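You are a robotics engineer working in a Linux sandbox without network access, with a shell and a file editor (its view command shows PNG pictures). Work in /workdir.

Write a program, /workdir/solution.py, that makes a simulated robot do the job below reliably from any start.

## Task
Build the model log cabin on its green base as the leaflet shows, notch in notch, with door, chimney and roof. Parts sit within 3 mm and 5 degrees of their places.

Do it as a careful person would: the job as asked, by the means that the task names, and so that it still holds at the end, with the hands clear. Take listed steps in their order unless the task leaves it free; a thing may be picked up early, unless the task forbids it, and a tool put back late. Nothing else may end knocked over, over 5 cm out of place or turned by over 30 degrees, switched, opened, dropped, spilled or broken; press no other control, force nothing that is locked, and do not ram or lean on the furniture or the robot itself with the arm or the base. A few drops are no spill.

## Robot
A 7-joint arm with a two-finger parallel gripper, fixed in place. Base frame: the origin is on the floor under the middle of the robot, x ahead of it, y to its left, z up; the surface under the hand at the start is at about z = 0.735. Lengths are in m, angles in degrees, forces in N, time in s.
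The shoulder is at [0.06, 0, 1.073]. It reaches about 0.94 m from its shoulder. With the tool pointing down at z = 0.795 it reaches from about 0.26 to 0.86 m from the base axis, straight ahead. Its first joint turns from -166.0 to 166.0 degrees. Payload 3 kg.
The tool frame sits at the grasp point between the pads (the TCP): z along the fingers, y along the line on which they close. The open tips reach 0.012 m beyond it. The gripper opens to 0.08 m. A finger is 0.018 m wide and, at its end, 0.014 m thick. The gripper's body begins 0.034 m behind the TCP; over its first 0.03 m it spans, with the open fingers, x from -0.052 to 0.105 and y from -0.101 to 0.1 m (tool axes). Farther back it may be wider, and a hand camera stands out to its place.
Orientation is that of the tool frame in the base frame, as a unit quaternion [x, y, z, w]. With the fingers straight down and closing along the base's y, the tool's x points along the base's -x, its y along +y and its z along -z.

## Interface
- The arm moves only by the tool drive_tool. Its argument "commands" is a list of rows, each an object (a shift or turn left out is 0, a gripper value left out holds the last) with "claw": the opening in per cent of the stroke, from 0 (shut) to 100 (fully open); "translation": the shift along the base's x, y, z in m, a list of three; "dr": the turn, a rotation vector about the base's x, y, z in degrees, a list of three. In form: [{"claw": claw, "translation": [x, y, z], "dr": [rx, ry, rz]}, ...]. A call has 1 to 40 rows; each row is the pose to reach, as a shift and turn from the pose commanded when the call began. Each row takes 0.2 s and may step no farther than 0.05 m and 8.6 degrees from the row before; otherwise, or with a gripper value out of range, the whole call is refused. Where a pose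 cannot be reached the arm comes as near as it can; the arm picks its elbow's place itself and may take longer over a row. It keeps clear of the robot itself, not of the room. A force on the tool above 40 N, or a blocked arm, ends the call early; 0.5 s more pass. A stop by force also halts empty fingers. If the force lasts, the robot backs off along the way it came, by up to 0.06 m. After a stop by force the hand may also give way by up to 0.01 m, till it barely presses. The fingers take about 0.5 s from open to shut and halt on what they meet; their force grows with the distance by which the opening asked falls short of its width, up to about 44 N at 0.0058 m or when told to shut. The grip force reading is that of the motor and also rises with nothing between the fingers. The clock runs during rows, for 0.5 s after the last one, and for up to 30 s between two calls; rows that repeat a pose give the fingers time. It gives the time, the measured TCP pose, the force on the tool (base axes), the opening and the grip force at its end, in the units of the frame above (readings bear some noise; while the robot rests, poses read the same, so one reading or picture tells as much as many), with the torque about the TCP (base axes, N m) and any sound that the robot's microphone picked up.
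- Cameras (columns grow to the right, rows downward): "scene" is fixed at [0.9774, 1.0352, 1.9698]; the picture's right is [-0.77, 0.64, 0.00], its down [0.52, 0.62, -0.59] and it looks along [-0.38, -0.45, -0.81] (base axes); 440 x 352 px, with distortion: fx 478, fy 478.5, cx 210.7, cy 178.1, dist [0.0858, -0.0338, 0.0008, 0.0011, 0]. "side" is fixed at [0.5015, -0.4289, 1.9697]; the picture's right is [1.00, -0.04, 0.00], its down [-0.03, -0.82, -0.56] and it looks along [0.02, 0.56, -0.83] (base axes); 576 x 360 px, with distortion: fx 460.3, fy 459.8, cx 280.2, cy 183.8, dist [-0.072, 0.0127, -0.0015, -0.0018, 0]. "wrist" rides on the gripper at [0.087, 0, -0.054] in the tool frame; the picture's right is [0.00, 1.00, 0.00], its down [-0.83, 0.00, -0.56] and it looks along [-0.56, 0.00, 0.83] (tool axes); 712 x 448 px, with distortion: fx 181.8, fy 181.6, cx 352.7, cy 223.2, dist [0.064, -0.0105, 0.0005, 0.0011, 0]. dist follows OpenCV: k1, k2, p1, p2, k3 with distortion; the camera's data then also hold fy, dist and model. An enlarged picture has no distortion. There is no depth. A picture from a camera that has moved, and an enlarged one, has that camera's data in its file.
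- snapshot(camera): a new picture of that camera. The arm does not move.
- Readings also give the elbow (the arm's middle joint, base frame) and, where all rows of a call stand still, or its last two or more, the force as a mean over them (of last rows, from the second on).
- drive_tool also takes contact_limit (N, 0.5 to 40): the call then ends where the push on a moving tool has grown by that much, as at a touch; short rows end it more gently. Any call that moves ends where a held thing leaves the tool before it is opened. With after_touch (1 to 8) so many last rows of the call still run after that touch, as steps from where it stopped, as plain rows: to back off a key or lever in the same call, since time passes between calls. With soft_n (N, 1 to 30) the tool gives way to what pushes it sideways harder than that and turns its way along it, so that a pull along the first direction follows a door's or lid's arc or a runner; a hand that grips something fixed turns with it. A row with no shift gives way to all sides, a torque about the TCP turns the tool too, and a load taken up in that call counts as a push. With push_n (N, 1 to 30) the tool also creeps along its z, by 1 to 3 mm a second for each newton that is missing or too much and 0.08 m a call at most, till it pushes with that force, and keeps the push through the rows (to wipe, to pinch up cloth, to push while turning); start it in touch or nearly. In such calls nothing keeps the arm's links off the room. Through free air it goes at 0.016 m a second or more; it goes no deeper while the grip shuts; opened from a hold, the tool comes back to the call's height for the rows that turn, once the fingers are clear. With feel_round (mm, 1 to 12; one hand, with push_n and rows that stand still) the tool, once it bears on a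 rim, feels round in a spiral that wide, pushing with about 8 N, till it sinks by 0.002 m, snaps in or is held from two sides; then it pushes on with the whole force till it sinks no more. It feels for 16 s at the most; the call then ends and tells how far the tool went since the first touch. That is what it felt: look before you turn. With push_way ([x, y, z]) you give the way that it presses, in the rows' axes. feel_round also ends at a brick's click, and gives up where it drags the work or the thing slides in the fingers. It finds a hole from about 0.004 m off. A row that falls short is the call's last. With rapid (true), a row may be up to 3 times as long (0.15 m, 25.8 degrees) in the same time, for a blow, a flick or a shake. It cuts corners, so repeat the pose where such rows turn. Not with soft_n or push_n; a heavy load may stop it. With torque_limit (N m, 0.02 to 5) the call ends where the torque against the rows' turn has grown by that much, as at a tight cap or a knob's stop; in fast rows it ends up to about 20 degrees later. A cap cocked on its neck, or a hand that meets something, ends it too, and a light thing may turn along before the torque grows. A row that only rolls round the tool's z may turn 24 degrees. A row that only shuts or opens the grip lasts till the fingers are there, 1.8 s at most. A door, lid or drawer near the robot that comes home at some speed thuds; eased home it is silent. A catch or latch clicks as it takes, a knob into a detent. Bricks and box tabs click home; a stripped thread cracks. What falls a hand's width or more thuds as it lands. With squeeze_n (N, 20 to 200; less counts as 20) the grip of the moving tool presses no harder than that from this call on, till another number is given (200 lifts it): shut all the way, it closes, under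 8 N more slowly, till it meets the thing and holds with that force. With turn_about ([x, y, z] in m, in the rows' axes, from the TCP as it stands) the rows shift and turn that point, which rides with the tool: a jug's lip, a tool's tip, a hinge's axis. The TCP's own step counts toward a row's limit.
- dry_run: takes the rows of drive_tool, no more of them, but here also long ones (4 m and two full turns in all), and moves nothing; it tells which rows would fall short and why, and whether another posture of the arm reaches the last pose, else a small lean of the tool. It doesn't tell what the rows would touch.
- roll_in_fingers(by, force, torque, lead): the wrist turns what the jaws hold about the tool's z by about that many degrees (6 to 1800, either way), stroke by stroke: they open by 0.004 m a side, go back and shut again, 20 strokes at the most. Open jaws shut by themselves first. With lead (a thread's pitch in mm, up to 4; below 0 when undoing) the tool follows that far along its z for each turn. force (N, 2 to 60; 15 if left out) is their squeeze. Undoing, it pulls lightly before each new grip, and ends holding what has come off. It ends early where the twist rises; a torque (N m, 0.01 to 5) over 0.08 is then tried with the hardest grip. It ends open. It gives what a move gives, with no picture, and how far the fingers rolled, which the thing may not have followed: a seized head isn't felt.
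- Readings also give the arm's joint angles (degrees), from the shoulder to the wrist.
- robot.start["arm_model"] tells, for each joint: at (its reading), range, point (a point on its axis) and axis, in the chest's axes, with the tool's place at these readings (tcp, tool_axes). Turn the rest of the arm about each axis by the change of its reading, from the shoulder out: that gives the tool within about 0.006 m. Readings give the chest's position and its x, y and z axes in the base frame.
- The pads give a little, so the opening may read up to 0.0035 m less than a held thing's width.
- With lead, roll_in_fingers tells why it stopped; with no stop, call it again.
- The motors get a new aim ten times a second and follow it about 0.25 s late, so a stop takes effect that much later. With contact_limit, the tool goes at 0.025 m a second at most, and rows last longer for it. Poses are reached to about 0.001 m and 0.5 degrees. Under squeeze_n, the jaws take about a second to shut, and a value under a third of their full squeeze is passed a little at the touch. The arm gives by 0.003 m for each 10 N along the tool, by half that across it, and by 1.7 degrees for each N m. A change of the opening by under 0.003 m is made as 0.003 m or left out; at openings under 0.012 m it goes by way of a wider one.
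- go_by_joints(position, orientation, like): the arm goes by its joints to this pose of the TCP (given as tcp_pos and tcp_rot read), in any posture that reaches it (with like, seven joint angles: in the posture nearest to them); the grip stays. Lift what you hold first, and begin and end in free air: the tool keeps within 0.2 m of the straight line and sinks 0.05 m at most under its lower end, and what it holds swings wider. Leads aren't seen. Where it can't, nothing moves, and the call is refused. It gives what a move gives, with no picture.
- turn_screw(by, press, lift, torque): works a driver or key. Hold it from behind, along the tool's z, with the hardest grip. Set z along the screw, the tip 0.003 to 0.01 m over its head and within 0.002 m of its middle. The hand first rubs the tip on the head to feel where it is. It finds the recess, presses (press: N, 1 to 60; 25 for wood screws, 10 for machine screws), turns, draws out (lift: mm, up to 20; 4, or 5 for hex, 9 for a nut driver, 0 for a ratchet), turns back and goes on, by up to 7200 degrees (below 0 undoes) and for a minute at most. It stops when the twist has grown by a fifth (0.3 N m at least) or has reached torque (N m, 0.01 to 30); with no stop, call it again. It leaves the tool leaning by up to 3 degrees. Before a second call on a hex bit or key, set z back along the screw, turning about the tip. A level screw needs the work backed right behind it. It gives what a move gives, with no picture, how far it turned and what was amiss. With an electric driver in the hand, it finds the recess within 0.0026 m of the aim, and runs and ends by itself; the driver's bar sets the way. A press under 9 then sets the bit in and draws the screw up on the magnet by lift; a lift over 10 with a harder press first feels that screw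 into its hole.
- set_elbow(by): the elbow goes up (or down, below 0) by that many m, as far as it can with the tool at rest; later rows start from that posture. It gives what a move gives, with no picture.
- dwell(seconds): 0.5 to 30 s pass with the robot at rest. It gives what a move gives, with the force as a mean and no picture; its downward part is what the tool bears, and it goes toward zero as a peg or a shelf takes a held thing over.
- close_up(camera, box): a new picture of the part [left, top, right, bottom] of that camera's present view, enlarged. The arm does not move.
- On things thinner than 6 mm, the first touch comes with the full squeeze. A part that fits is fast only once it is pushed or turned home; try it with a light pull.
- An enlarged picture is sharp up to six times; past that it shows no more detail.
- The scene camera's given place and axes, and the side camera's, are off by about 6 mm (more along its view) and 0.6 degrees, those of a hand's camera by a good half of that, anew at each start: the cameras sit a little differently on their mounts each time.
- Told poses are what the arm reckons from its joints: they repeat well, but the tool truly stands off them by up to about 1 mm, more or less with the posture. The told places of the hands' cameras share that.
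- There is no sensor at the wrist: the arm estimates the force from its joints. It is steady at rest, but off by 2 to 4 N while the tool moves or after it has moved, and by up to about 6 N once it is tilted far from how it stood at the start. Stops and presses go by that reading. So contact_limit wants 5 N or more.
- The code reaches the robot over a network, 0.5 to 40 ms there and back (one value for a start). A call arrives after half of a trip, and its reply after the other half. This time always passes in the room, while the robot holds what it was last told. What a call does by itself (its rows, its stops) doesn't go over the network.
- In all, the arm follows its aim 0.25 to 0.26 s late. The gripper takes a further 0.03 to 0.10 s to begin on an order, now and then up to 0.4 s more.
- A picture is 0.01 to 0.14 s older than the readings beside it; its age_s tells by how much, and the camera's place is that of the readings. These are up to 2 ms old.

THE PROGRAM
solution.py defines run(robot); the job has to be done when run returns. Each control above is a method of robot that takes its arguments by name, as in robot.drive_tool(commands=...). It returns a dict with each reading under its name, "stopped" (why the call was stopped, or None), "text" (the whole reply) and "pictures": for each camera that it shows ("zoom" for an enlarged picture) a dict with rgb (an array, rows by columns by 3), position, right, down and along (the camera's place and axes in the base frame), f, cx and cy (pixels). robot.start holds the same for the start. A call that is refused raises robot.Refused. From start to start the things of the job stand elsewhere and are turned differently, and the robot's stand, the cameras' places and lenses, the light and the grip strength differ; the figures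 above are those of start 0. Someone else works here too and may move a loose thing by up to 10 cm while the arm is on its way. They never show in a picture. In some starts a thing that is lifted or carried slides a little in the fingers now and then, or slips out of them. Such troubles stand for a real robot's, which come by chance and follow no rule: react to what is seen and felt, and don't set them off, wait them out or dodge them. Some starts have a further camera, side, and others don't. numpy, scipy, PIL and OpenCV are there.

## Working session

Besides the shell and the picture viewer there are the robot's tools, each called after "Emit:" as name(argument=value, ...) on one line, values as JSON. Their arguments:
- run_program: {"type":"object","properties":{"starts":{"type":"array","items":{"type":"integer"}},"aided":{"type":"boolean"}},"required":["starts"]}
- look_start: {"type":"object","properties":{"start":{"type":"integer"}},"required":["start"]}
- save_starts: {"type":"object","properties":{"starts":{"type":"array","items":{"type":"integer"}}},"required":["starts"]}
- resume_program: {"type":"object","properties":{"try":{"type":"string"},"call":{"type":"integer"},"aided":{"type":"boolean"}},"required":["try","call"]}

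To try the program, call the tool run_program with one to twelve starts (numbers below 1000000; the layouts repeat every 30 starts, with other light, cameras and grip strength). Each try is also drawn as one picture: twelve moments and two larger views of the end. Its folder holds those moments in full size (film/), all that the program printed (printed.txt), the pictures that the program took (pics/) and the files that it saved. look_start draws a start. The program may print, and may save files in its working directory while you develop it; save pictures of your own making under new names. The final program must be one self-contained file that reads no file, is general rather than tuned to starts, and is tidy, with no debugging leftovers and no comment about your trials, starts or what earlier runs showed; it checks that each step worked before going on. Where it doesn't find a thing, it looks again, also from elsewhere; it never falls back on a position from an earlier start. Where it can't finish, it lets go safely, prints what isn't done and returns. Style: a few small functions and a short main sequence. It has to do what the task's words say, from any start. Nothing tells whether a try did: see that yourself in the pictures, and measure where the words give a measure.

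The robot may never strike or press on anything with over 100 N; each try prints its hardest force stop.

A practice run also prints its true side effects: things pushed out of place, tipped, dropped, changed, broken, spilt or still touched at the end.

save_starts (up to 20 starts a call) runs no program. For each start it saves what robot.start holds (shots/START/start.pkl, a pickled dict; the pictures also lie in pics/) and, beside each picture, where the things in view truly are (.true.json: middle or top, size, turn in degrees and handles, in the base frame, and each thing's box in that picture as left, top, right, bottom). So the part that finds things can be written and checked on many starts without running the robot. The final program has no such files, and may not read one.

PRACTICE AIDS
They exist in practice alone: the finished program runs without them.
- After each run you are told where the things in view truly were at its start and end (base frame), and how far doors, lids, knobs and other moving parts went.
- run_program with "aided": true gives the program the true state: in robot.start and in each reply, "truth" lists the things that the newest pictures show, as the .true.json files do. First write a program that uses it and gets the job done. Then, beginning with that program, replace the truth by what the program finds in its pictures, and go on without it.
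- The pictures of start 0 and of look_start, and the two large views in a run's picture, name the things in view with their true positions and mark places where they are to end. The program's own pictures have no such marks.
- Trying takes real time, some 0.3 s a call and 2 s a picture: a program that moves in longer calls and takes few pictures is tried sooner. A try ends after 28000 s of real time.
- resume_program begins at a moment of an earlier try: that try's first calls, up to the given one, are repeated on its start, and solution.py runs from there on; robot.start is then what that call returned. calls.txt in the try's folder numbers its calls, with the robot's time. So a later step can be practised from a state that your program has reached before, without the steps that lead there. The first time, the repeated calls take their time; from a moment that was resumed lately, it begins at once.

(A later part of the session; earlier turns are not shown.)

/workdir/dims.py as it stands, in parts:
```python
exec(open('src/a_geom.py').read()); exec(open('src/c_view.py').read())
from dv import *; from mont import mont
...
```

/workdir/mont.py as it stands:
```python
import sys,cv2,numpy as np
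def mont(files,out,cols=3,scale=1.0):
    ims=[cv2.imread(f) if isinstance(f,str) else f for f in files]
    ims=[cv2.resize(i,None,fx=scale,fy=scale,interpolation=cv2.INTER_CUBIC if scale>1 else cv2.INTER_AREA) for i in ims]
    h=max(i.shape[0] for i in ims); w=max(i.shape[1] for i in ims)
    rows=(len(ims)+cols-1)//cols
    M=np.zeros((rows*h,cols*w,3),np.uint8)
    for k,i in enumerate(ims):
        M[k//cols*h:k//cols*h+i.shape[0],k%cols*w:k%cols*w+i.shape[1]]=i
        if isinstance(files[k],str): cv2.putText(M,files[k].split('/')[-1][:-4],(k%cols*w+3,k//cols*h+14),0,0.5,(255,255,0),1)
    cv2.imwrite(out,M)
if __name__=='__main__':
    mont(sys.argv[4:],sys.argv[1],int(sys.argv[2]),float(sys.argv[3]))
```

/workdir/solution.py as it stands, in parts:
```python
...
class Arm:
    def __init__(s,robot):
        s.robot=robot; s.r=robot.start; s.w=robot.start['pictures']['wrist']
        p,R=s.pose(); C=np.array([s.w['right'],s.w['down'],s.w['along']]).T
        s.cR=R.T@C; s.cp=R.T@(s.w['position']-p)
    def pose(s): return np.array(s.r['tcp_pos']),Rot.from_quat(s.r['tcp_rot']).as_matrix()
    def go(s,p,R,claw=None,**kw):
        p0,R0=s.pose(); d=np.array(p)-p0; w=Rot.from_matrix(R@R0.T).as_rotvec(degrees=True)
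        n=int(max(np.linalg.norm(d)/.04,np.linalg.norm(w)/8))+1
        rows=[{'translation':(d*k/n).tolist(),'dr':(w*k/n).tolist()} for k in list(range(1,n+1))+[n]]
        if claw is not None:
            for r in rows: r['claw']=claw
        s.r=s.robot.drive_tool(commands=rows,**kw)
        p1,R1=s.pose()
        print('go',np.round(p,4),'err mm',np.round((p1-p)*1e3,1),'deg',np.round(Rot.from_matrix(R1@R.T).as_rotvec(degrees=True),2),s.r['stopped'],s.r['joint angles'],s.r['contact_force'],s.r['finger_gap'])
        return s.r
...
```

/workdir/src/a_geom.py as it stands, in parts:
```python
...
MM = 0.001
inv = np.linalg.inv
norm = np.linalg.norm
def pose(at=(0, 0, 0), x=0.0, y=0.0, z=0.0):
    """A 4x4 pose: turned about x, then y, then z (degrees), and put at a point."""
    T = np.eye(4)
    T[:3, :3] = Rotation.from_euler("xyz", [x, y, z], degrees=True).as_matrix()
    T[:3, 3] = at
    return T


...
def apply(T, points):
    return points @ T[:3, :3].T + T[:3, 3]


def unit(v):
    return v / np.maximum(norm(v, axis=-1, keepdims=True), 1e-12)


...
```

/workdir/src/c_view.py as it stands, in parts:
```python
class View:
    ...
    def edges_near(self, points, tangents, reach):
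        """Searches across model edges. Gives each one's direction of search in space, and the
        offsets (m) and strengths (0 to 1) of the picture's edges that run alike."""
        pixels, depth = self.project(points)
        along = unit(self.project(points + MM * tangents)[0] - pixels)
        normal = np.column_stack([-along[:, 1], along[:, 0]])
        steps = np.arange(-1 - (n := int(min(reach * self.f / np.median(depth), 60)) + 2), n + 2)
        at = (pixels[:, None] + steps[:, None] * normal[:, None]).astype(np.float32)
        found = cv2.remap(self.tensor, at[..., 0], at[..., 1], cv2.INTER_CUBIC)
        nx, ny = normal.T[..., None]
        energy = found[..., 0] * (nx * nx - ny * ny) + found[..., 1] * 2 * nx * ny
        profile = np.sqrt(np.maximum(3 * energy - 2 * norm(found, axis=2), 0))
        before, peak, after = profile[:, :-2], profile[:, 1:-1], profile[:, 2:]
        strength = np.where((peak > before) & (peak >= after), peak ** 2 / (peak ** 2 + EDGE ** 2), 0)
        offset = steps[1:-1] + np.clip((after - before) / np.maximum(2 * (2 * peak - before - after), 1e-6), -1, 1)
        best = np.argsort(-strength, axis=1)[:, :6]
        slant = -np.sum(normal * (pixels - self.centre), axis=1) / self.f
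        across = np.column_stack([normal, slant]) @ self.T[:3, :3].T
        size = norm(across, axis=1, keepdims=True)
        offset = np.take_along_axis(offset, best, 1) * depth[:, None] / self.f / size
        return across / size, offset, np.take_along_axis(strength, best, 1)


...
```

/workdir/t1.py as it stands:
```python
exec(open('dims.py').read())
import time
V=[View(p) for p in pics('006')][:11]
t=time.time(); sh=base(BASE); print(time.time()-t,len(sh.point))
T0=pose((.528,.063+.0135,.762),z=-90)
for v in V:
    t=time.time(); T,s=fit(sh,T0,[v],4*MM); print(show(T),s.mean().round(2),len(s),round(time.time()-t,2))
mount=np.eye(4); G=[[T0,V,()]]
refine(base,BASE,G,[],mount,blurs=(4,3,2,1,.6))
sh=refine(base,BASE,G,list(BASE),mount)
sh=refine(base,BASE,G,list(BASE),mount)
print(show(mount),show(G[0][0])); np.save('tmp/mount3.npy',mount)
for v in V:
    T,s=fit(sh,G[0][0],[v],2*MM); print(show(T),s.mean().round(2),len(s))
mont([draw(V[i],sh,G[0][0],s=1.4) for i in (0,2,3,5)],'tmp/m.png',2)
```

View /workdir/tmp/m.png

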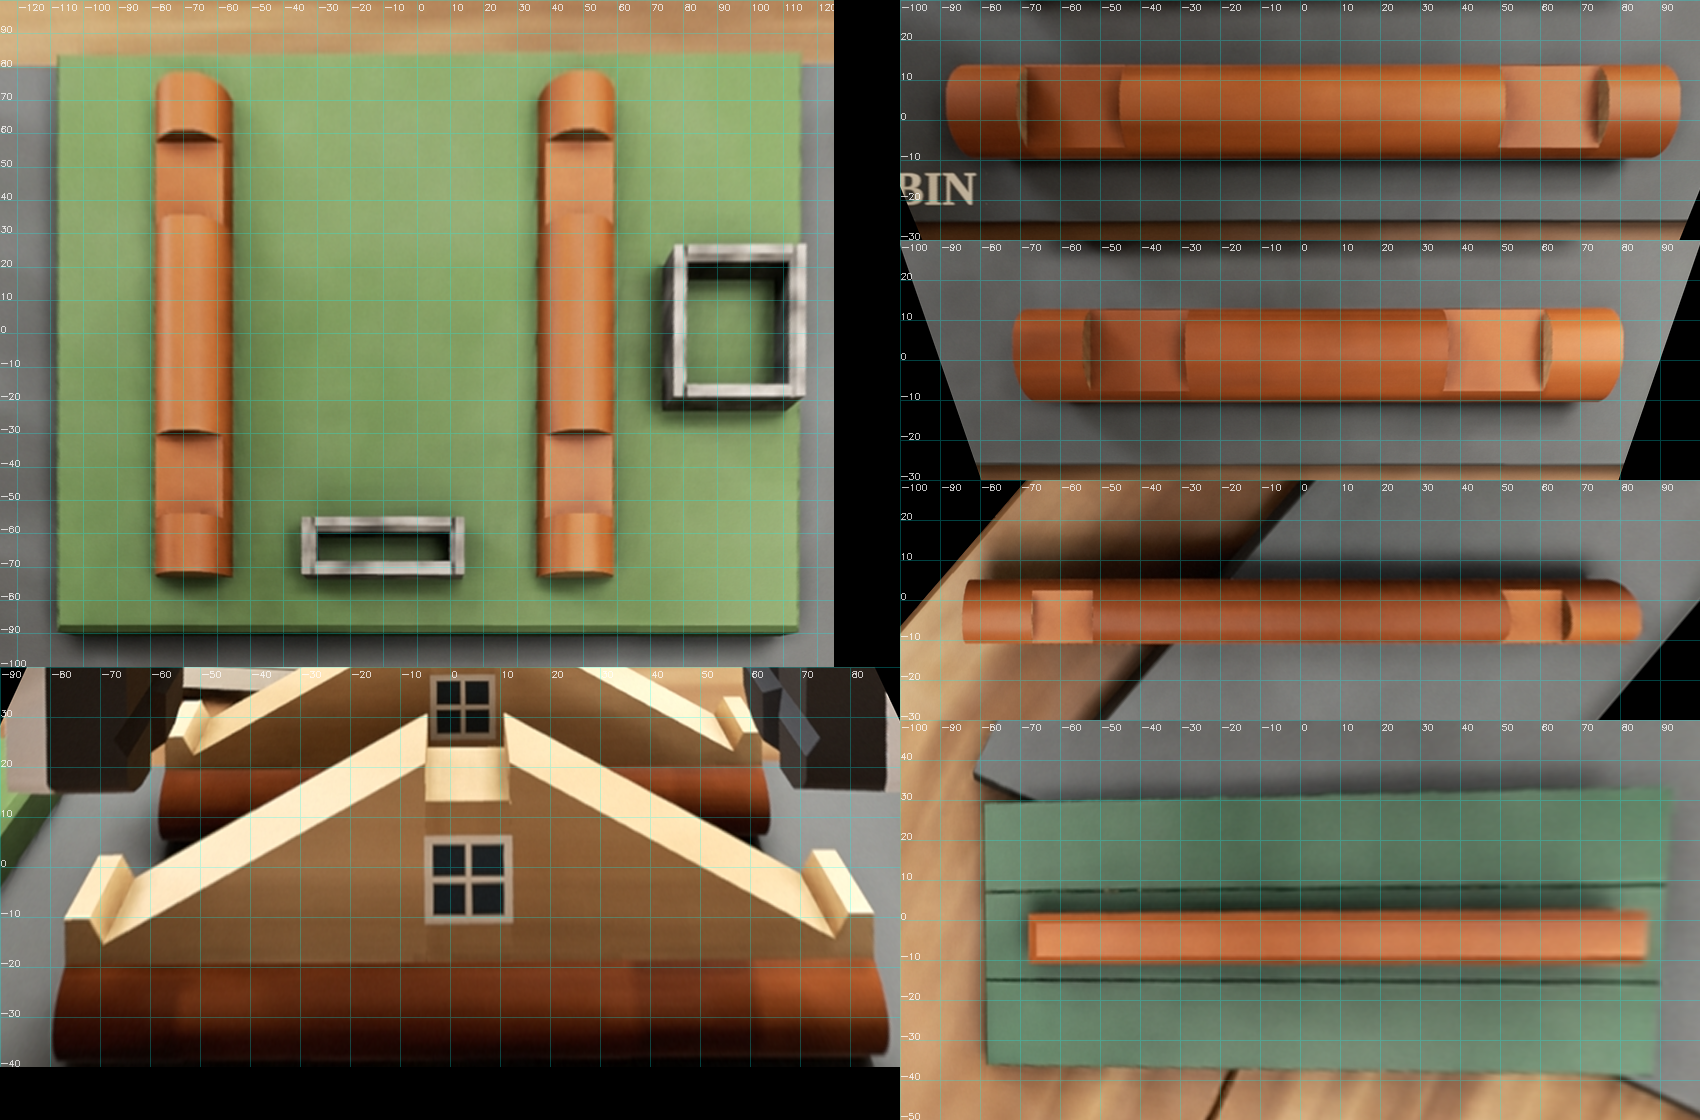

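```bash
cd /workdir && python3 - <<'E'
s=open('src/c_view.py').read()
s=s.replace("""        steps = np.arange(-1 - (n := int(min(reach * self.f / np.median(depth), 60)) + 2), n + 2)
""","""        n = int(min(reach * self.f / np.median(depth), 60)) + 4
        steps = np.arange(-n, n + 1)
""")
open('src/c_view.py','w').write(s)
E
python3 t1.py | tail -16
```

```text
[532.22  73.74 758.68  -0.14  -0.36 -90.04] 0.45 2208 0.08
support 0.653 {}
support 0.628 {'ch': 0.02, 'x0': -103.3, 'x1': 131.32, 'y': 90.25, 'half': 75.08, 'at': 44.99, 'w': 25.29, 'sx': 60.06, 'r': 11.92, 'fl': 5.48, 'dy': -67.02, 'dix': 20.43, 'diy': 4.4, 'dw': 4.44, 'dh': 9.39, 'cx': 106.98, 'cix': 15.53, 'ciy': 18.59, 'cw': 4.21, 'chh': 11.6}
support 0.628 {'ch': 0.02, 'x0': -103.3, 'x1': 131.32, 'y': 90.25, 'half': 75.08, 'at': 44.99, 'w': 25.29, 'sx': 60.06, 'r': 11.92, 'fl': 5.48, 'dy': -67.02, 'dix': 20.43, 'diy': 4.4, 'dw': 4.44, 'dh': 9.39, 'cx': 106.98, 'cix': 15.53, 'ciy': 18.59, 'cw': 4.21, 'chh': 11.6}
[  3.18  25.57 -42.78   0.03  -0.05   0.7 ] [529.27  76.86 807.68   0.11   0.03 -90.7 ]
[529.32  76.92 807.72   0.17   0.19 -90.65] 0.72 2127
[529.41  76.83 807.21   0.36   0.24 -90.67] 0.58 1967
[529.18  76.93 807.65   0.11  -0.01 -90.68] 0.74 1983
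[529.21  76.8  807.97   0.25  -0.08 -90.76] 0.73 1879
[529.55  76.85 807.95   0.18  -0.11 -90.71] 0.63 1988
[529.04  76.83 807.3    0.03   0.24 -90.67] 0.71 1986
[529.24  76.68 807.96   0.14  -0.22 -90.7 ] 0.71 2005
[529.28  76.79 807.51   0.05   0.18 -90.65] 0.69 2157
[529.19  77.26 808.3   -0.32   0.11 -90.75] 0.5 1954
[529.14  76.86 807.74   0.27   0.01 -90.76] 0.58 1879
[529.45  76.87 807.81   0.03   0.19 -90.65] 0.7 2157
```

View /workdir/tmp/m.png

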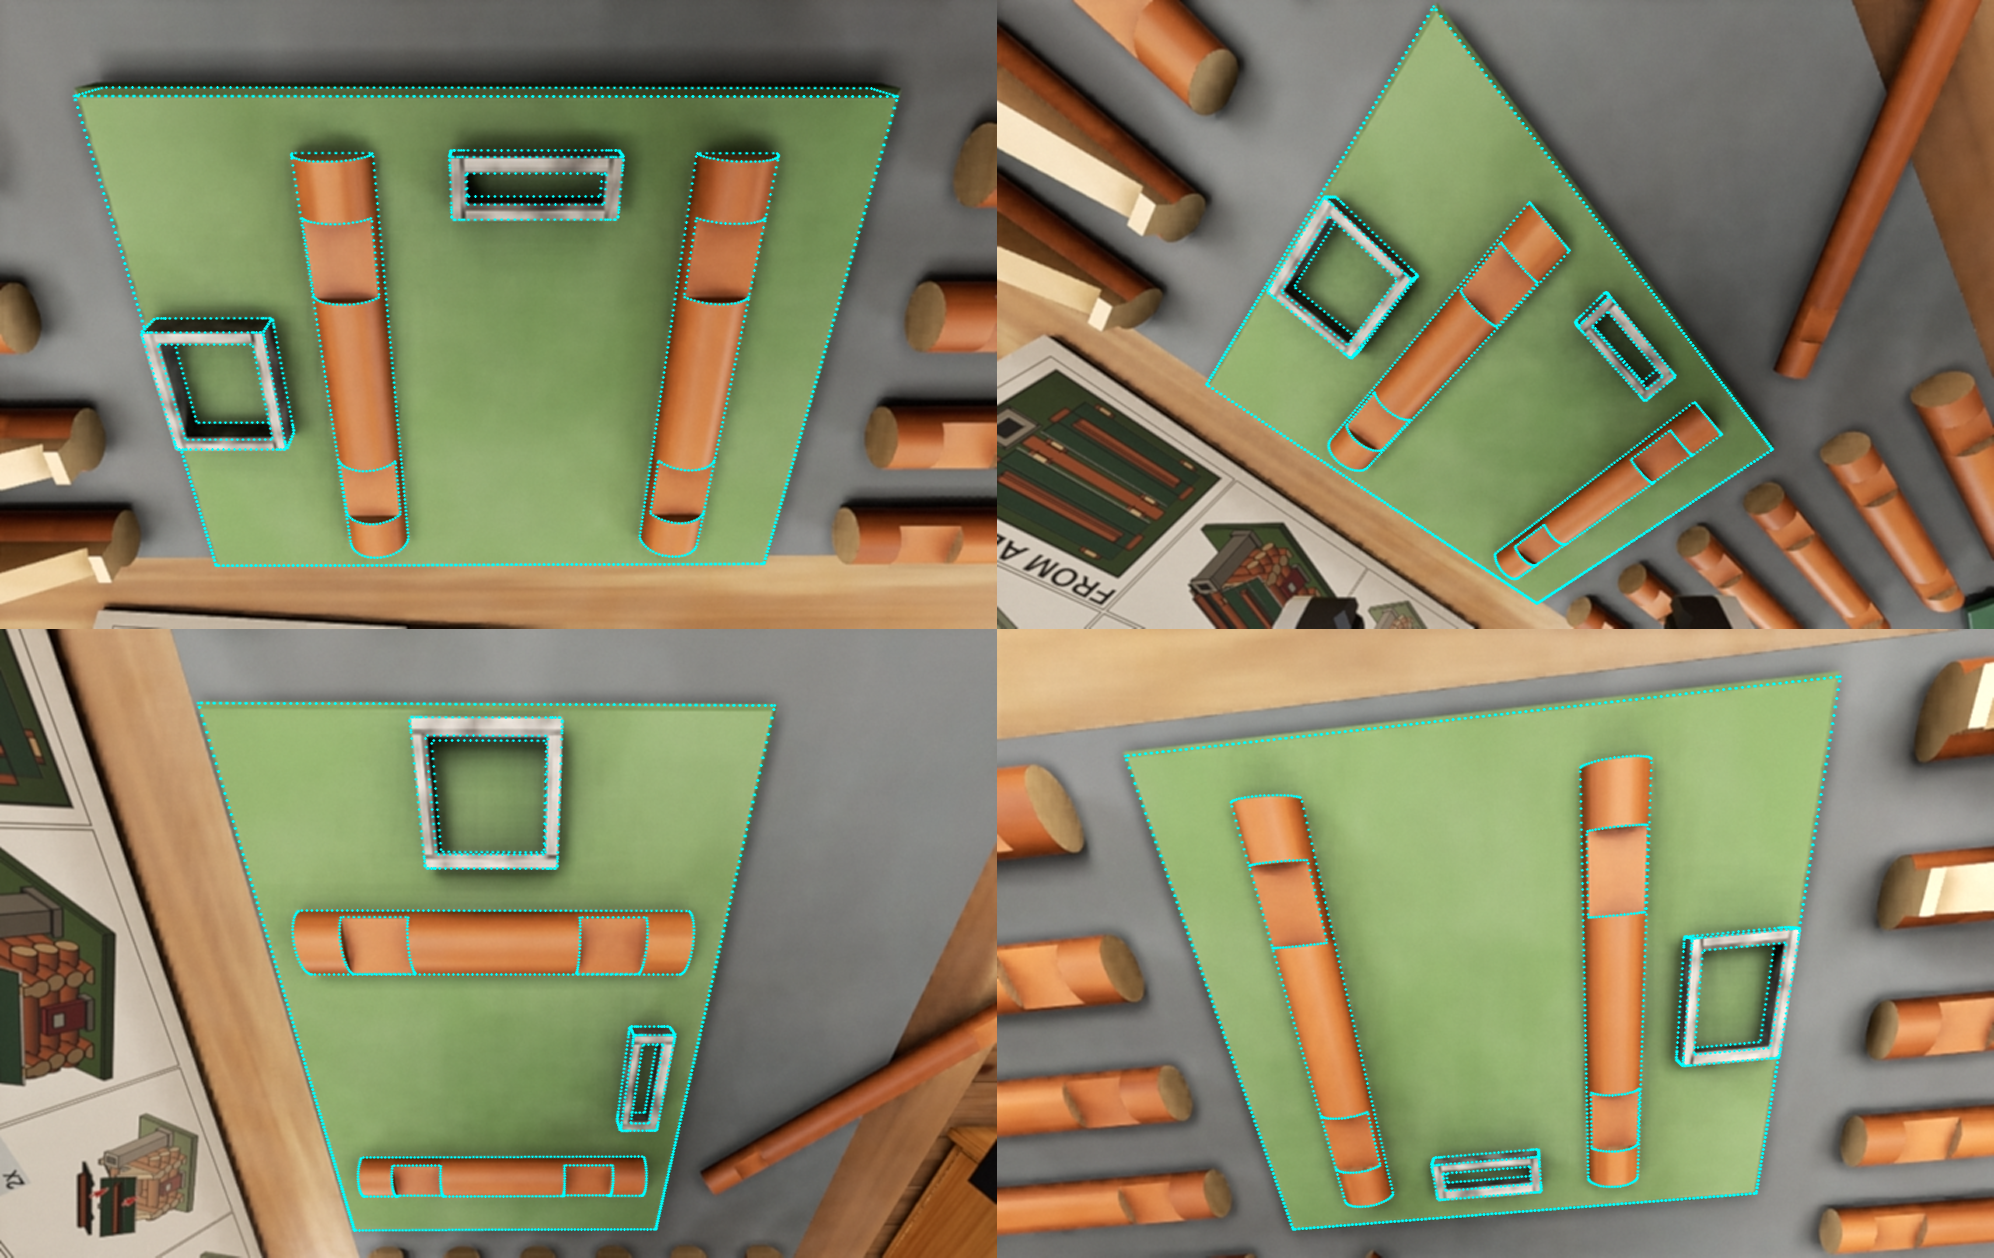

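```bash
cd /workdir && cat > src/d_kin.py <<'E'
class Kinematics:
    """The arm's joints as the robot describes them at the start."""

    def __init__(self, start):
        model = start["arm_model"]
        self.zero, self.limits = np.radians(model["at"]), np.radians(model["range"]) + [0.06, -0.06]
        self.points = np.array(model["point"]) + start["chest position"]
        self.axes = unit(np.array(model["axis"]))
        self.tool = pose(np.array(model["tcp"]) + start["chest position"])
        self.tool[:3, :3] = Rotation.from_matrix(np.transpose(model["tool_axes"])).as_matrix()
        self.shoulder = self.points[0]

    def forward(self, joints):
        """The tool's pose, and a point on and the direction of each joint's axis."""
        R, shift, points, axes = np.eye(3), np.zeros(3), [], []
        for point, axis, angle in zip(self.points, self.axes, joints - self.zero):
            points.append(R @ point + shift)
            axes.append(R @ axis)
            R = R @ cv2.Rodrigues(axis * angle)[0]
            shift = points[-1] - R @ point
        T = pose(shift)
        T[:3, :3] = R
        return T @ self.tool, np.array(points), np.array(axes)

    def solve(self, goal, joints=None):
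        """Joint angles with the elbow up that put the tool at a pose, or None."""
        x, y = goal[:2, 3] - self.shoulder[:2]
        heading = np.arctan2(y, x)
        twist = (heading - np.arctan2(-goal[1, 0], -goal[0, 0]) + 3.93) % (2 * np.pi) - 3.93
        rest = np.array([heading, 0.4, 0, 1.9, 0, 0.8, twist])
        joints = rest if joints is None else joints
        for count in range(40):
            T, points, axes = self.forward(joints)
            miss = np.r_[goal[:3, 3] - T[:3, 3], 0.3 * cv2.Rodrigues(goal[:3, :3] @ T[:3, :3].T)[0][:, 0]]
            if norm(miss) < 0.3 * MM and count > 3:
                return joints
            J = np.hstack([np.cross(axes, T[:3, 3] - points), 0.3 * axes]).T
            back = J.T @ inv(J @ J.T + 1e-5 * np.eye(6))
            ease = -joints * [0, 0, 0.5, 0, 0.1, 0, 0] * (count < 12)
            step = back @ (miss - J @ ease) + ease
            joints = np.clip(joints + step / max(1, abs(step).max() / 0.4), *self.limits.T)
            joints[3] = max(joints[3], 0.6)
        return None
E
cat > devlib.py <<'E'
class Arm:
    def __init__(s,robot):
        s.robot=robot; s.r=robot.start; s.w=robot.start['pictures']['wrist']; s.kin=Kinematics(robot.start)
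        C=np.eye(4); C[:3]=np.column_stack([s.w[k] for k in ("right", "down", "along", "position")])
        s.cam=inv(s.T)@C; s.cmd=s.T
    @property
    def T(s):
        T=pose(s.r['tcp_pos']); T[:3,:3]=Rotation.from_quat(s.r['tcp_rot']).as_matrix(); return T
    def rep(s,tag,G):
        T=s.T; F=s.kin.forward(np.radians(s.r['joint angles']))[0]
        print(tag,'t',s.r['t'],'err',np.round((T-G)[:3,3]*1e3,1),np.round(Rotation.from_matrix(T[:3,:3]@G[:3,:3].T).as_rotvec(degrees=True),2),'fk',np.round((F-T)[:3,3]*1e3,1),s.r['stopped'],s.r['joint angles'],s.r['contact_force'],s.r['finger_gap'],s.r['grasp_force'])
    def jump(s,G):
        q=s.kin.solve(G)
        if q is None: print('no ik',G[:3,3]); return
        try: s.r=s.robot.go_by_joints(position=G[:3,3].tolist(),orientation=Rotation.from_matrix(G[:3,:3]).as_quat().tolist(),like=np.degrees(q).tolist())
        except s.robot.Refused as e: print('refused',e); return
        s.cmd=G; s.rep('jump '+str(np.degrees(q).round(0)),G)
    def go(s,G,claw=None,step=.04,**kw):
        d=(G-s.cmd)[:3,3]; w=Rotation.from_matrix(G[:3,:3]@s.cmd[:3,:3].T).as_rotvec(degrees=True)
        n=int(max(norm(d)/step,norm(w)/8))+1
        rows=[{'translation':(d*k/n).tolist(),'dr':(w*k/n).tolist()} for k in list(range(1,n+1))+[n]]
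        if claw is not None:
            for r in rows: r['claw']=claw
        s.r=s.robot.drive_tool(commands=rows,**kw); s.cmd=G if not s.r['stopped'] else s.T
        s.rep('go',G); return s.r
    def look(s,c,h,cam='wrist'):
        w=s.robot.start['pictures'][cam]
        C=np.eye(4); C[:3]=np.column_stack([w[k] for k in ("right", "down", "along", "position")])
        if cam=='wrist': C=s.T@s.cam
        q=apply(inv(C),np.array(c)+np.array([[a,b,d] for a in(-1,1) for b in(-1,1) for d in(-1,1)])*h)
        uv=cv2.projectPoints(q,np.zeros(3),np.zeros(3),np.array([[w['f'],0,w['cx']],[0,w['fy'],w['cy']],[0,0,1]]),w['dist'])[0][:,0]
        H,W=w['rgb'].shape[:2]
        box=np.clip(np.r_[uv.min(0),uv.max(0)],0,[W-1,H-1,W-1,H-1])
        try: return s.robot.close_up(camera=cam,box=[int(v) for v in box])['pictures']['zoom']
        except s.robot.Refused as e: print('refused',e)
def tool(at,yaw=0,pitch=0,roll=0): return pose(at,z=yaw)@pose(y=180)@pose(y=pitch)@pose(x=roll)
E
cat src/a_geom.py src/d_kin.py devlib.py > solution.py; cat >> solution.py <<'E'
def run(robot):
    a=Arm(robot)
    B=np.array([.528,.063,.765])
    for p,yaw,pitch,roll in [((.5,.063,.93),0,0,0),((.5,.163,.93),0,0,25),((.5,-.037,.93),0,0,-25),((.50,.063,.93),0,-25,0),((.43,.063,.93),0,20,0),((.5,.063,.93),90,0,0),((.5,.063,.93),-90,0,0),((.45,.063,.96),0,0,0),((.48,.063,.96),170,0,0),((.5,.1,.93),90,0,0)]:
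        a.jump(tool(p,yaw,pitch,roll))
        a.look(B,[.1,.125,.01])
    a.jump(tool((.53,.076,.85),0))
    a.look((.461,.076,.767),[.02,.035,.006]); a.look((.528,-.03,.767),[.03,.03,.006]); a.look((.48,.136,.767),[.03,.03,.006]);a.look((.44,.17,.755),[.02,.02,.01])
    a.jump(tool((.53,.05,.85),90))
    a.look((.461,.076,.767),[.02,.035,.006]); a.look((.528,-.03,.767),[.03,.03,.006]); a.look((.48,.016,.767),[.03,.03,.006])
    G=tool((.53,.05,.85),90)
    for d in (.0003,.0003,.0005,-.0005,.001,0):
        G=pose((d,0,0))@G; a.go(G)
    for d in (.2,.2,-.2,-.2):
        G=G@pose(z=d); a.go(G)
    a.jump(tool((.45,.063,1.05),0,20)); robot.snapshot(camera='wrist'); robot.close_up(camera='wrist',box=[100,100,612,420])
    a.jump(tool((.45,.25,1.05),-20,20)); robot.close_up(camera='wrist',box=[100,100,612,420])
    a.jump(tool((.45,-.15,1.05),20,20)); robot.close_up(camera='wrist',box=[100,100,612,420])
    s=robot.start['pictures']['scene']; P=s['position']+.62*np.array(s['along'])+[0,0,-.05]
    print(P)
    view=(P-s['position']); view/=norm(view); az=np.degrees(np.arctan2(view[1],view[0])); el=np.degrees(np.arcsin(-view[2]))
    P=np.array([.42,-.05,1.0]); view=unit(P-s['position']); az=np.degrees(np.arctan2(view[1],view[0])); el=np.degrees(np.arcsin(-view[2])); print(az,el)
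    for G in (tool(P,az,-el),tool(P,az-90,0,el),tool(P,az-90,0,-el),tool(P,az,0)):
        a.jump(G); a.look(apply(G,np.array([0,0,-.03])),[.07,.07,.05],'scene'); a.look(apply(G,np.array([0,0,-.01])),[.035,.035,.02],'scene')
E
```

```text
(no output)
```

Emit:
run_program(starts=[3], aided=true)

```text
start 3: the program ran to its end; ended at 63 s after 58 calls; force stops 0; side effects: none; picture: runs/008_start3/film.png
truly, at the start (base frame, m): model cabin base middle [0.528, 0.063, 0.759], turned -90.0 degrees; long toy log middle [0.358, 0.305, 0.756], turned -90.0 degrees; long toy log middle [0.408, 0.305, 0.756], turned -90.0 degrees; short toy log middle [0.358, -0.175, 0.756], turned -90.0 degrees; short toy log middle [0.408, -0.175, 0.756], turned -90.0 degrees; long toy log middle [0.458, 0.305, 0.756], turned -90.0 degrees; long toy log middle [0.508, 0.305, 0.756], turned -90.0 degrees; short toy log middle [0.458, -0.175, 0.756], turned -90.0 degrees; short toy log middle [0.508, -0.175, 0.756], turned -90.0 degrees; long toy log middle [0.558, 0.305, 0.756], turned -90.0 degrees; long toy log middle [0.608, 0.305, 0.756], turned -90.0 degrees; toy gable middle [0.558, -0.175, 0.775], turned -90.0 degrees; toy roof panel middle [0.374, 0.511, 0.752], turned 83.0 degrees; toy gable middle [0.608, -0.175, 0.775], turned -90.0 degrees; toy roof panel middle [0.426, -0.379, 0.753], turned 25.0 degrees; toy ridge pole middle [0.345, 0.097, 0.752], turned -139.0 degrees
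truly, at the end (base frame, m): model cabin base middle [0.528, 0.063, 0.759], turned -90.0 degrees; long toy log middle [0.358, 0.305, 0.756], turned -90.0 degrees; long toy log middle [0.408, 0.305, 0.756], turned -90.0 degrees; short toy log middle [0.358, -0.175, 0.756], turned -90.0 degrees; short toy log middle [0.408, -0.175, 0.756], turned -90.0 degrees; long toy log middle [0.458, 0.305, 0.756], turned -90.0 degrees; long toy log middle [0.508, 0.305, 0.756], turned -90.0 degrees; short toy log middle [0.458, -0.175, 0.756], turned -90.0 degrees; short toy log middle [0.508, -0.175, 0.756], turned -90.0 degrees; long toy log middle [0.558, 0.305, 0.756], turned -90.0 degrees; long toy log middle [0.608, 0.305, 0.756], turned -90.0 degrees; toy gable middle [0.558, -0.175, 0.775], turned -90.0 degrees; toy roof panel middle [0.374, 0.511, 0.752], turned 83.0 degrees; toy gable middle [0.608, -0.175, 0.775], turned -90.0 degrees; toy roof panel middle [0.426, -0.379, 0.753], turned 25.0 degrees; toy ridge pole middle [0.345, 0.097, 0.752], turned -139.0 degrees
 ] fk [-0.6 -0.6 -0.4] None [4.0, 11.4, 1.9, 142.8, -0.7, 25.8, -83.4] [-1.2, -0.9, -0.8] 0.0801 0.0
go t 38.3 err [-0.1  0.3  0.1] [ 0.08 -0.08  0.  ] fk [-0.6 -0.6 -0.4] None [4.0, 11.4, 1.9, 142.8, -0.7, 25.8, -83.4] [-1.2, -0.8, -0.9] 0.0801 0.1
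go t 39.2 err [0.3 0.1 0.2] [ 0.08 -0.08  0.  ] fk [-0.4 -0.2 -0.6] None [4.0, 11.6, 1.9, 142.5, -0.7, 25.9, -83.4] [-1.3, -1.0, 0.0] 0.0801 0.1
go t 40.2 err [0.3 0.1 0.2] [ 0.08 -0.08  0.  ] fk [-0.  -0.2  0.2] None [4.0, 11.5, 1.9, 142.5, -0.7, 25.9, -83.4] [-1.3, -1.0, 0.0] 0.0801 0.1
go t 41.1 err [0.3 0.1 0.2] [ 0.08 -0.08  0.2 ] fk [-0.4 -0.2 -0.6] None [4.0, 11.6, 1.9, 142.5, -0.7, 25.9, -83.4] [-1.2, -1.0, 0.0] 0.0801 0.0
go t 42.0 err [0.3 0.1 0.2] [ 0.08 -0.08 -0.09] fk [-0.  -0.3  0.2] None [4.1, 11.5, 1.8, 142.5, -0.7, 25.9, -82.9] [-1.7, -0.6, -0.1] 0.0801 0.1
go t 43.0 err [0.3 0.1 0.2] [ 0.08 -0.08 -0.29] fk [-0.1  0.6  0.2] None [4.1, 11.5, 1.9, 142.5, -0.7, 25.9, -83.0] [-1.6, -0.5, 0.0] 0.0801 0.0
go t 43.9 err [0.3 0.1 0.2] [ 0.08 -0.08  0.  ] fk [-0.  -0.2  0.2] None [4.0, 11.5, 1.9, 142.5, -0.8, 25.9, -83.4] [-2.4, 0.2, -0.3] 0.0801 0.0
jump [  8. -13.   0. 134.   3.  79.   7.] t 46.8 err [-0.2  0.   0.2] [0.   0.04 0.  ] fk [-0.2 -0.6 -0.4] None [5.6, -12.9, 2.1, 133.6, 3.1, 79.2, 6.5] [-0.6, 0.9, 1.7] 0.0801 0.0
jump [ 26.  -5.   1. 126.  15.  73.  41.] t 48.5 err [ 0.1  0.6 -0.2] [ 0.   -0.12  0.23] fk [ 0.1 -0.1  0.1] None [22.4, -5.2, 4.6, 126.3, 15.5, 73.4, 40.4] [-2.2, -2.1, 0.1] 0.0801 0.1
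jump [-16. -11.  -0. 133. -12.  75. -31.] t 51.0 err [-0.4 -0.3 -0.4] [-0.11  0.09  0.01] fk [-0.1  0.1  0.1] None [-14.6, -11.4, -1.3, 132.7, -12.3, 75.5, -31.0] [-0.9, 0.7, -0.1] 0.0801 0.0
[ 0.241136 -0.227388  1.07249 ]
43.15238973400541 42.85167811977588
jump [ -12.  -33.   -6.  168.   61.   39. -108.] t 53.5 err [-0.2 -0.2 -0.1] [-0.18 -0.13  0.14] fk [-0.3  0.4 -0.3] None [-12.3, -33.4, -5.7, 168.1, 60.9, 38.9, -108.3] [0.7, 2.2, 1.2] 0.0801 0.0
jump [  6.  -6.  -1. 137. -25.  86.  62.] t 58.3 err [0.  0.2 0. ] [0.22 0.09 0.19] fk [-0.5 -0.4 -0.1] None [1.8, -5.6, 3.5, 136.8, -24.5, 85.4, 62.0] [-1.7, 1.4, -1.5] 0.0801 0.1
jump [-12. -33.  -6. 168.  61.  39. -18.] t 61.1 err [0.1 0.1 0.1] [0.14 0.08 0.06] fk [ 0.  -0.1  0.3] None [-11.7, -33.4, -6.4, 168.0, 60.6, 38.8, -17.8] [-0.2, 1.7, 1.3] 0.0801 0.0
jump [ -8. -27.   0. 157.   0.  50. -51.] t 63.4 err [-0.3 -0.1  0.4] [-0.21 -0.08 -0.08] fk [-0.3 -0.  -0. ] None [-7.6, -27.4, -0.3, 157.5, -0.4, 49.8, -50.7] [-1.9, 2.4, 0.4] 0.0801 0.1
```

```bash
cd /workdir; cut -c1-170 runs/008_start3/printed.txt | head -17; python3 mont.py tmp/m.png 4 1.1 $(ls runs/008_start3/pics/*zoom*.png | tail -8);  python3 mont.py tmp/m2.png 3 0.9 $(ls runs/008_start3/pics/*zoom*.png | sed -n '11,14p;16p;18,20p') runs/008_start3/pics/*_wrist.png
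```

```text
jump [  8.  -4.   0. 147.   0.  37.   8.] t 1.5 err [-0.1  0.1  0. ] [ 0.11 -0.11  0.  ] fk [-0.2 -0.2 -0.1] None [9.5, -4.2, -1.4, 147.3, 0.0, 36.7, 8.1] [-1.8, 1.4, 1.2
jump [ 30.   5.  -3. 134. -27.  56.  45.] t 3.2 err [0.1 0.4 0.3] [-0.18  0.05  0.22] fk [-0.5 -0.2 -0.4] None [30.0, 5.3, -2.8, 133.8, -26.8, 56.1, 45.1] [0.1, 1.4, 0.6]
jump [-15.  -1.   3. 143.  33.  49. -37.] t 5.9 err [ 0.4 -0.3  0.4] [ 0.18 -0.14  0.09] fk [-0.3  0.7 -0.1] None [6.9, -1.4, -18.7, 143.2, 33.1, 48.6, -36.5] [-0.5, 0.6,
jump [ -4.  -7.   7. 161. -30.   1.  33.] t 8.3 err [-0.2  0.3  0.4] [-0.16 -0.07  0.2 ] fk [ 0.3 -0.9  0.4] None [-5.1, -6.9, 8.0, 161.0, -30.3, 0.8, 33.2] [0.0, 1.6, 1.
jump [  8.  -5.   0. 145.   3.  60.   6.] t 10.4 err [ 0.1  0.4 -0.6] [-0.11  0.04  0.02] fk [-0.6  0.2 -0.4] None [4.4, -5.3, 4.2, 145.4, 3.7, 59.8, 6.0] [-0.9, -0.2, 1.
jump [  8.  -4.   0. 147.   0.  37. -82.] t 13.2 err [-0.1 -0.2 -0.2] [ 0.24 -0.08  0.32] fk [0.2 0.3 0.6] None [7.7, -4.2, 0.4, 147.2, 0.4, 36.8, -82.5] [0.2, 1.0, 1.8] 
jump [  8.  -4.   0. 147.   0.  37.  98.] t 18.2 err [0.3 0.  0. ] [-0.08  0.08  0.16] fk [-0.3 -0.4  0.1] None [-0.1, -4.1, 8.3, 147.0, 0.9, 37.2, 97.5] [-1.7, 0.0, 1.2]
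jump [  9. -16.   0. 155.   0.  42.   9.] t 21.1 err [0.  0.2 0.1] [ 0.   -0.11 -0.23] fk [-0.1 -0.2 -0.5] None [8.9, -16.3, 0.3, 154.8, 0.1, 41.4, 9.2] [-1.2, 1.0, 0.3] 
jump [   9.  -11.    0.  149.    0.   42. -161.] t 25.8 err [ 0.  -0.3 -0.2] [0.12 0.1  0.13] fk [-0.2  0.1  0. ] None [11.7, -11.1, -3.3, 149.4, -0.8, 41.8, -161.0] [-1.
jump [ 13.  -3.   0. 146.   0.  37. -77.] t 28.6 err [0.2 0.2 0.1] [ 0.16 -0.    0.  ] fk [-0.5 -0.3 -0.2] None [8.3, -3.1, 4.5, 145.9, 0.5, 37.2, -77.6] [-2.2, -1.0, 1.2
jump [  9.  12.   0. 142.   0.  26.   9.] t 31.4 err [ 0.7 -0.2  0.1] [ 0.   -0.11 -0.34] fk [-0.6 -0.3  0.2] None [10.4, 11.7, -1.2, 142.2, 0.5, 26.0, 9.0] [-1.1, -0.7, 
jump [  6.  11.   0. 143.   0.  26. -84.] t 34.4 err [-0.2  0.1  0. ] [ 0.08 -0.08  0.08] fk [-0.1  0.4  0.1] None [4.1, 11.3, 1.9, 142.9, -0.7, 25.7, -83.5] [-0.3, 0.0, 
go t 35.5 err [-0.5  0.  -0.1] [ 0.08 -0.08  0.  ] fk [-0.1  0.5  0.2] None [4.1, 11.3, 1.9, 142.9, -0.7, 25.7, -83.4] [-0.3, 0.1, 0.1] 0.0801 0.1
go t 36.4 err [-0.1  0.3  0.1] [ 0.08 -0.08  0.  ] fk [-0.6 -0.6 -0.4] None [4.0, 11.4, 1.9, 142.8, -0.7, 25.8, -83.4] [-1.3, -0.9, -0.8] 0.0801 0.0
go t 37.4 err [-0.6  0.3  0.1] [ 0.08 -0.08  0.  ] fk [-0.6 -0.6 -0.4] None [4.0, 11.4, 1.9, 142.8, -0.7, 25.8, -83.4] [-1.2, -0.9, -0.8] 0.0801 0.0
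go t 38.3 err [-0.1  0.3  0.1] [ 0.08 -0.08  0.  ] fk [-0.6 -0.6 -0.4] None [4.0, 11.4, 1.9, 142.8, -0.7, 25.8, -83.4] [-1.2, -0.8, -0.9] 0.0801 0.1
go t 39.2 err [0.3 0.1 0.2] [ 0.08 -0.08  0.  ] fk [-0.4 -0.2 -0.6] None [4.0, 11.6, 1.9, 142.5, -0.7, 25.9, -83.4] [-1.3, -1.0, 0.0] 0.0801 0.1
```

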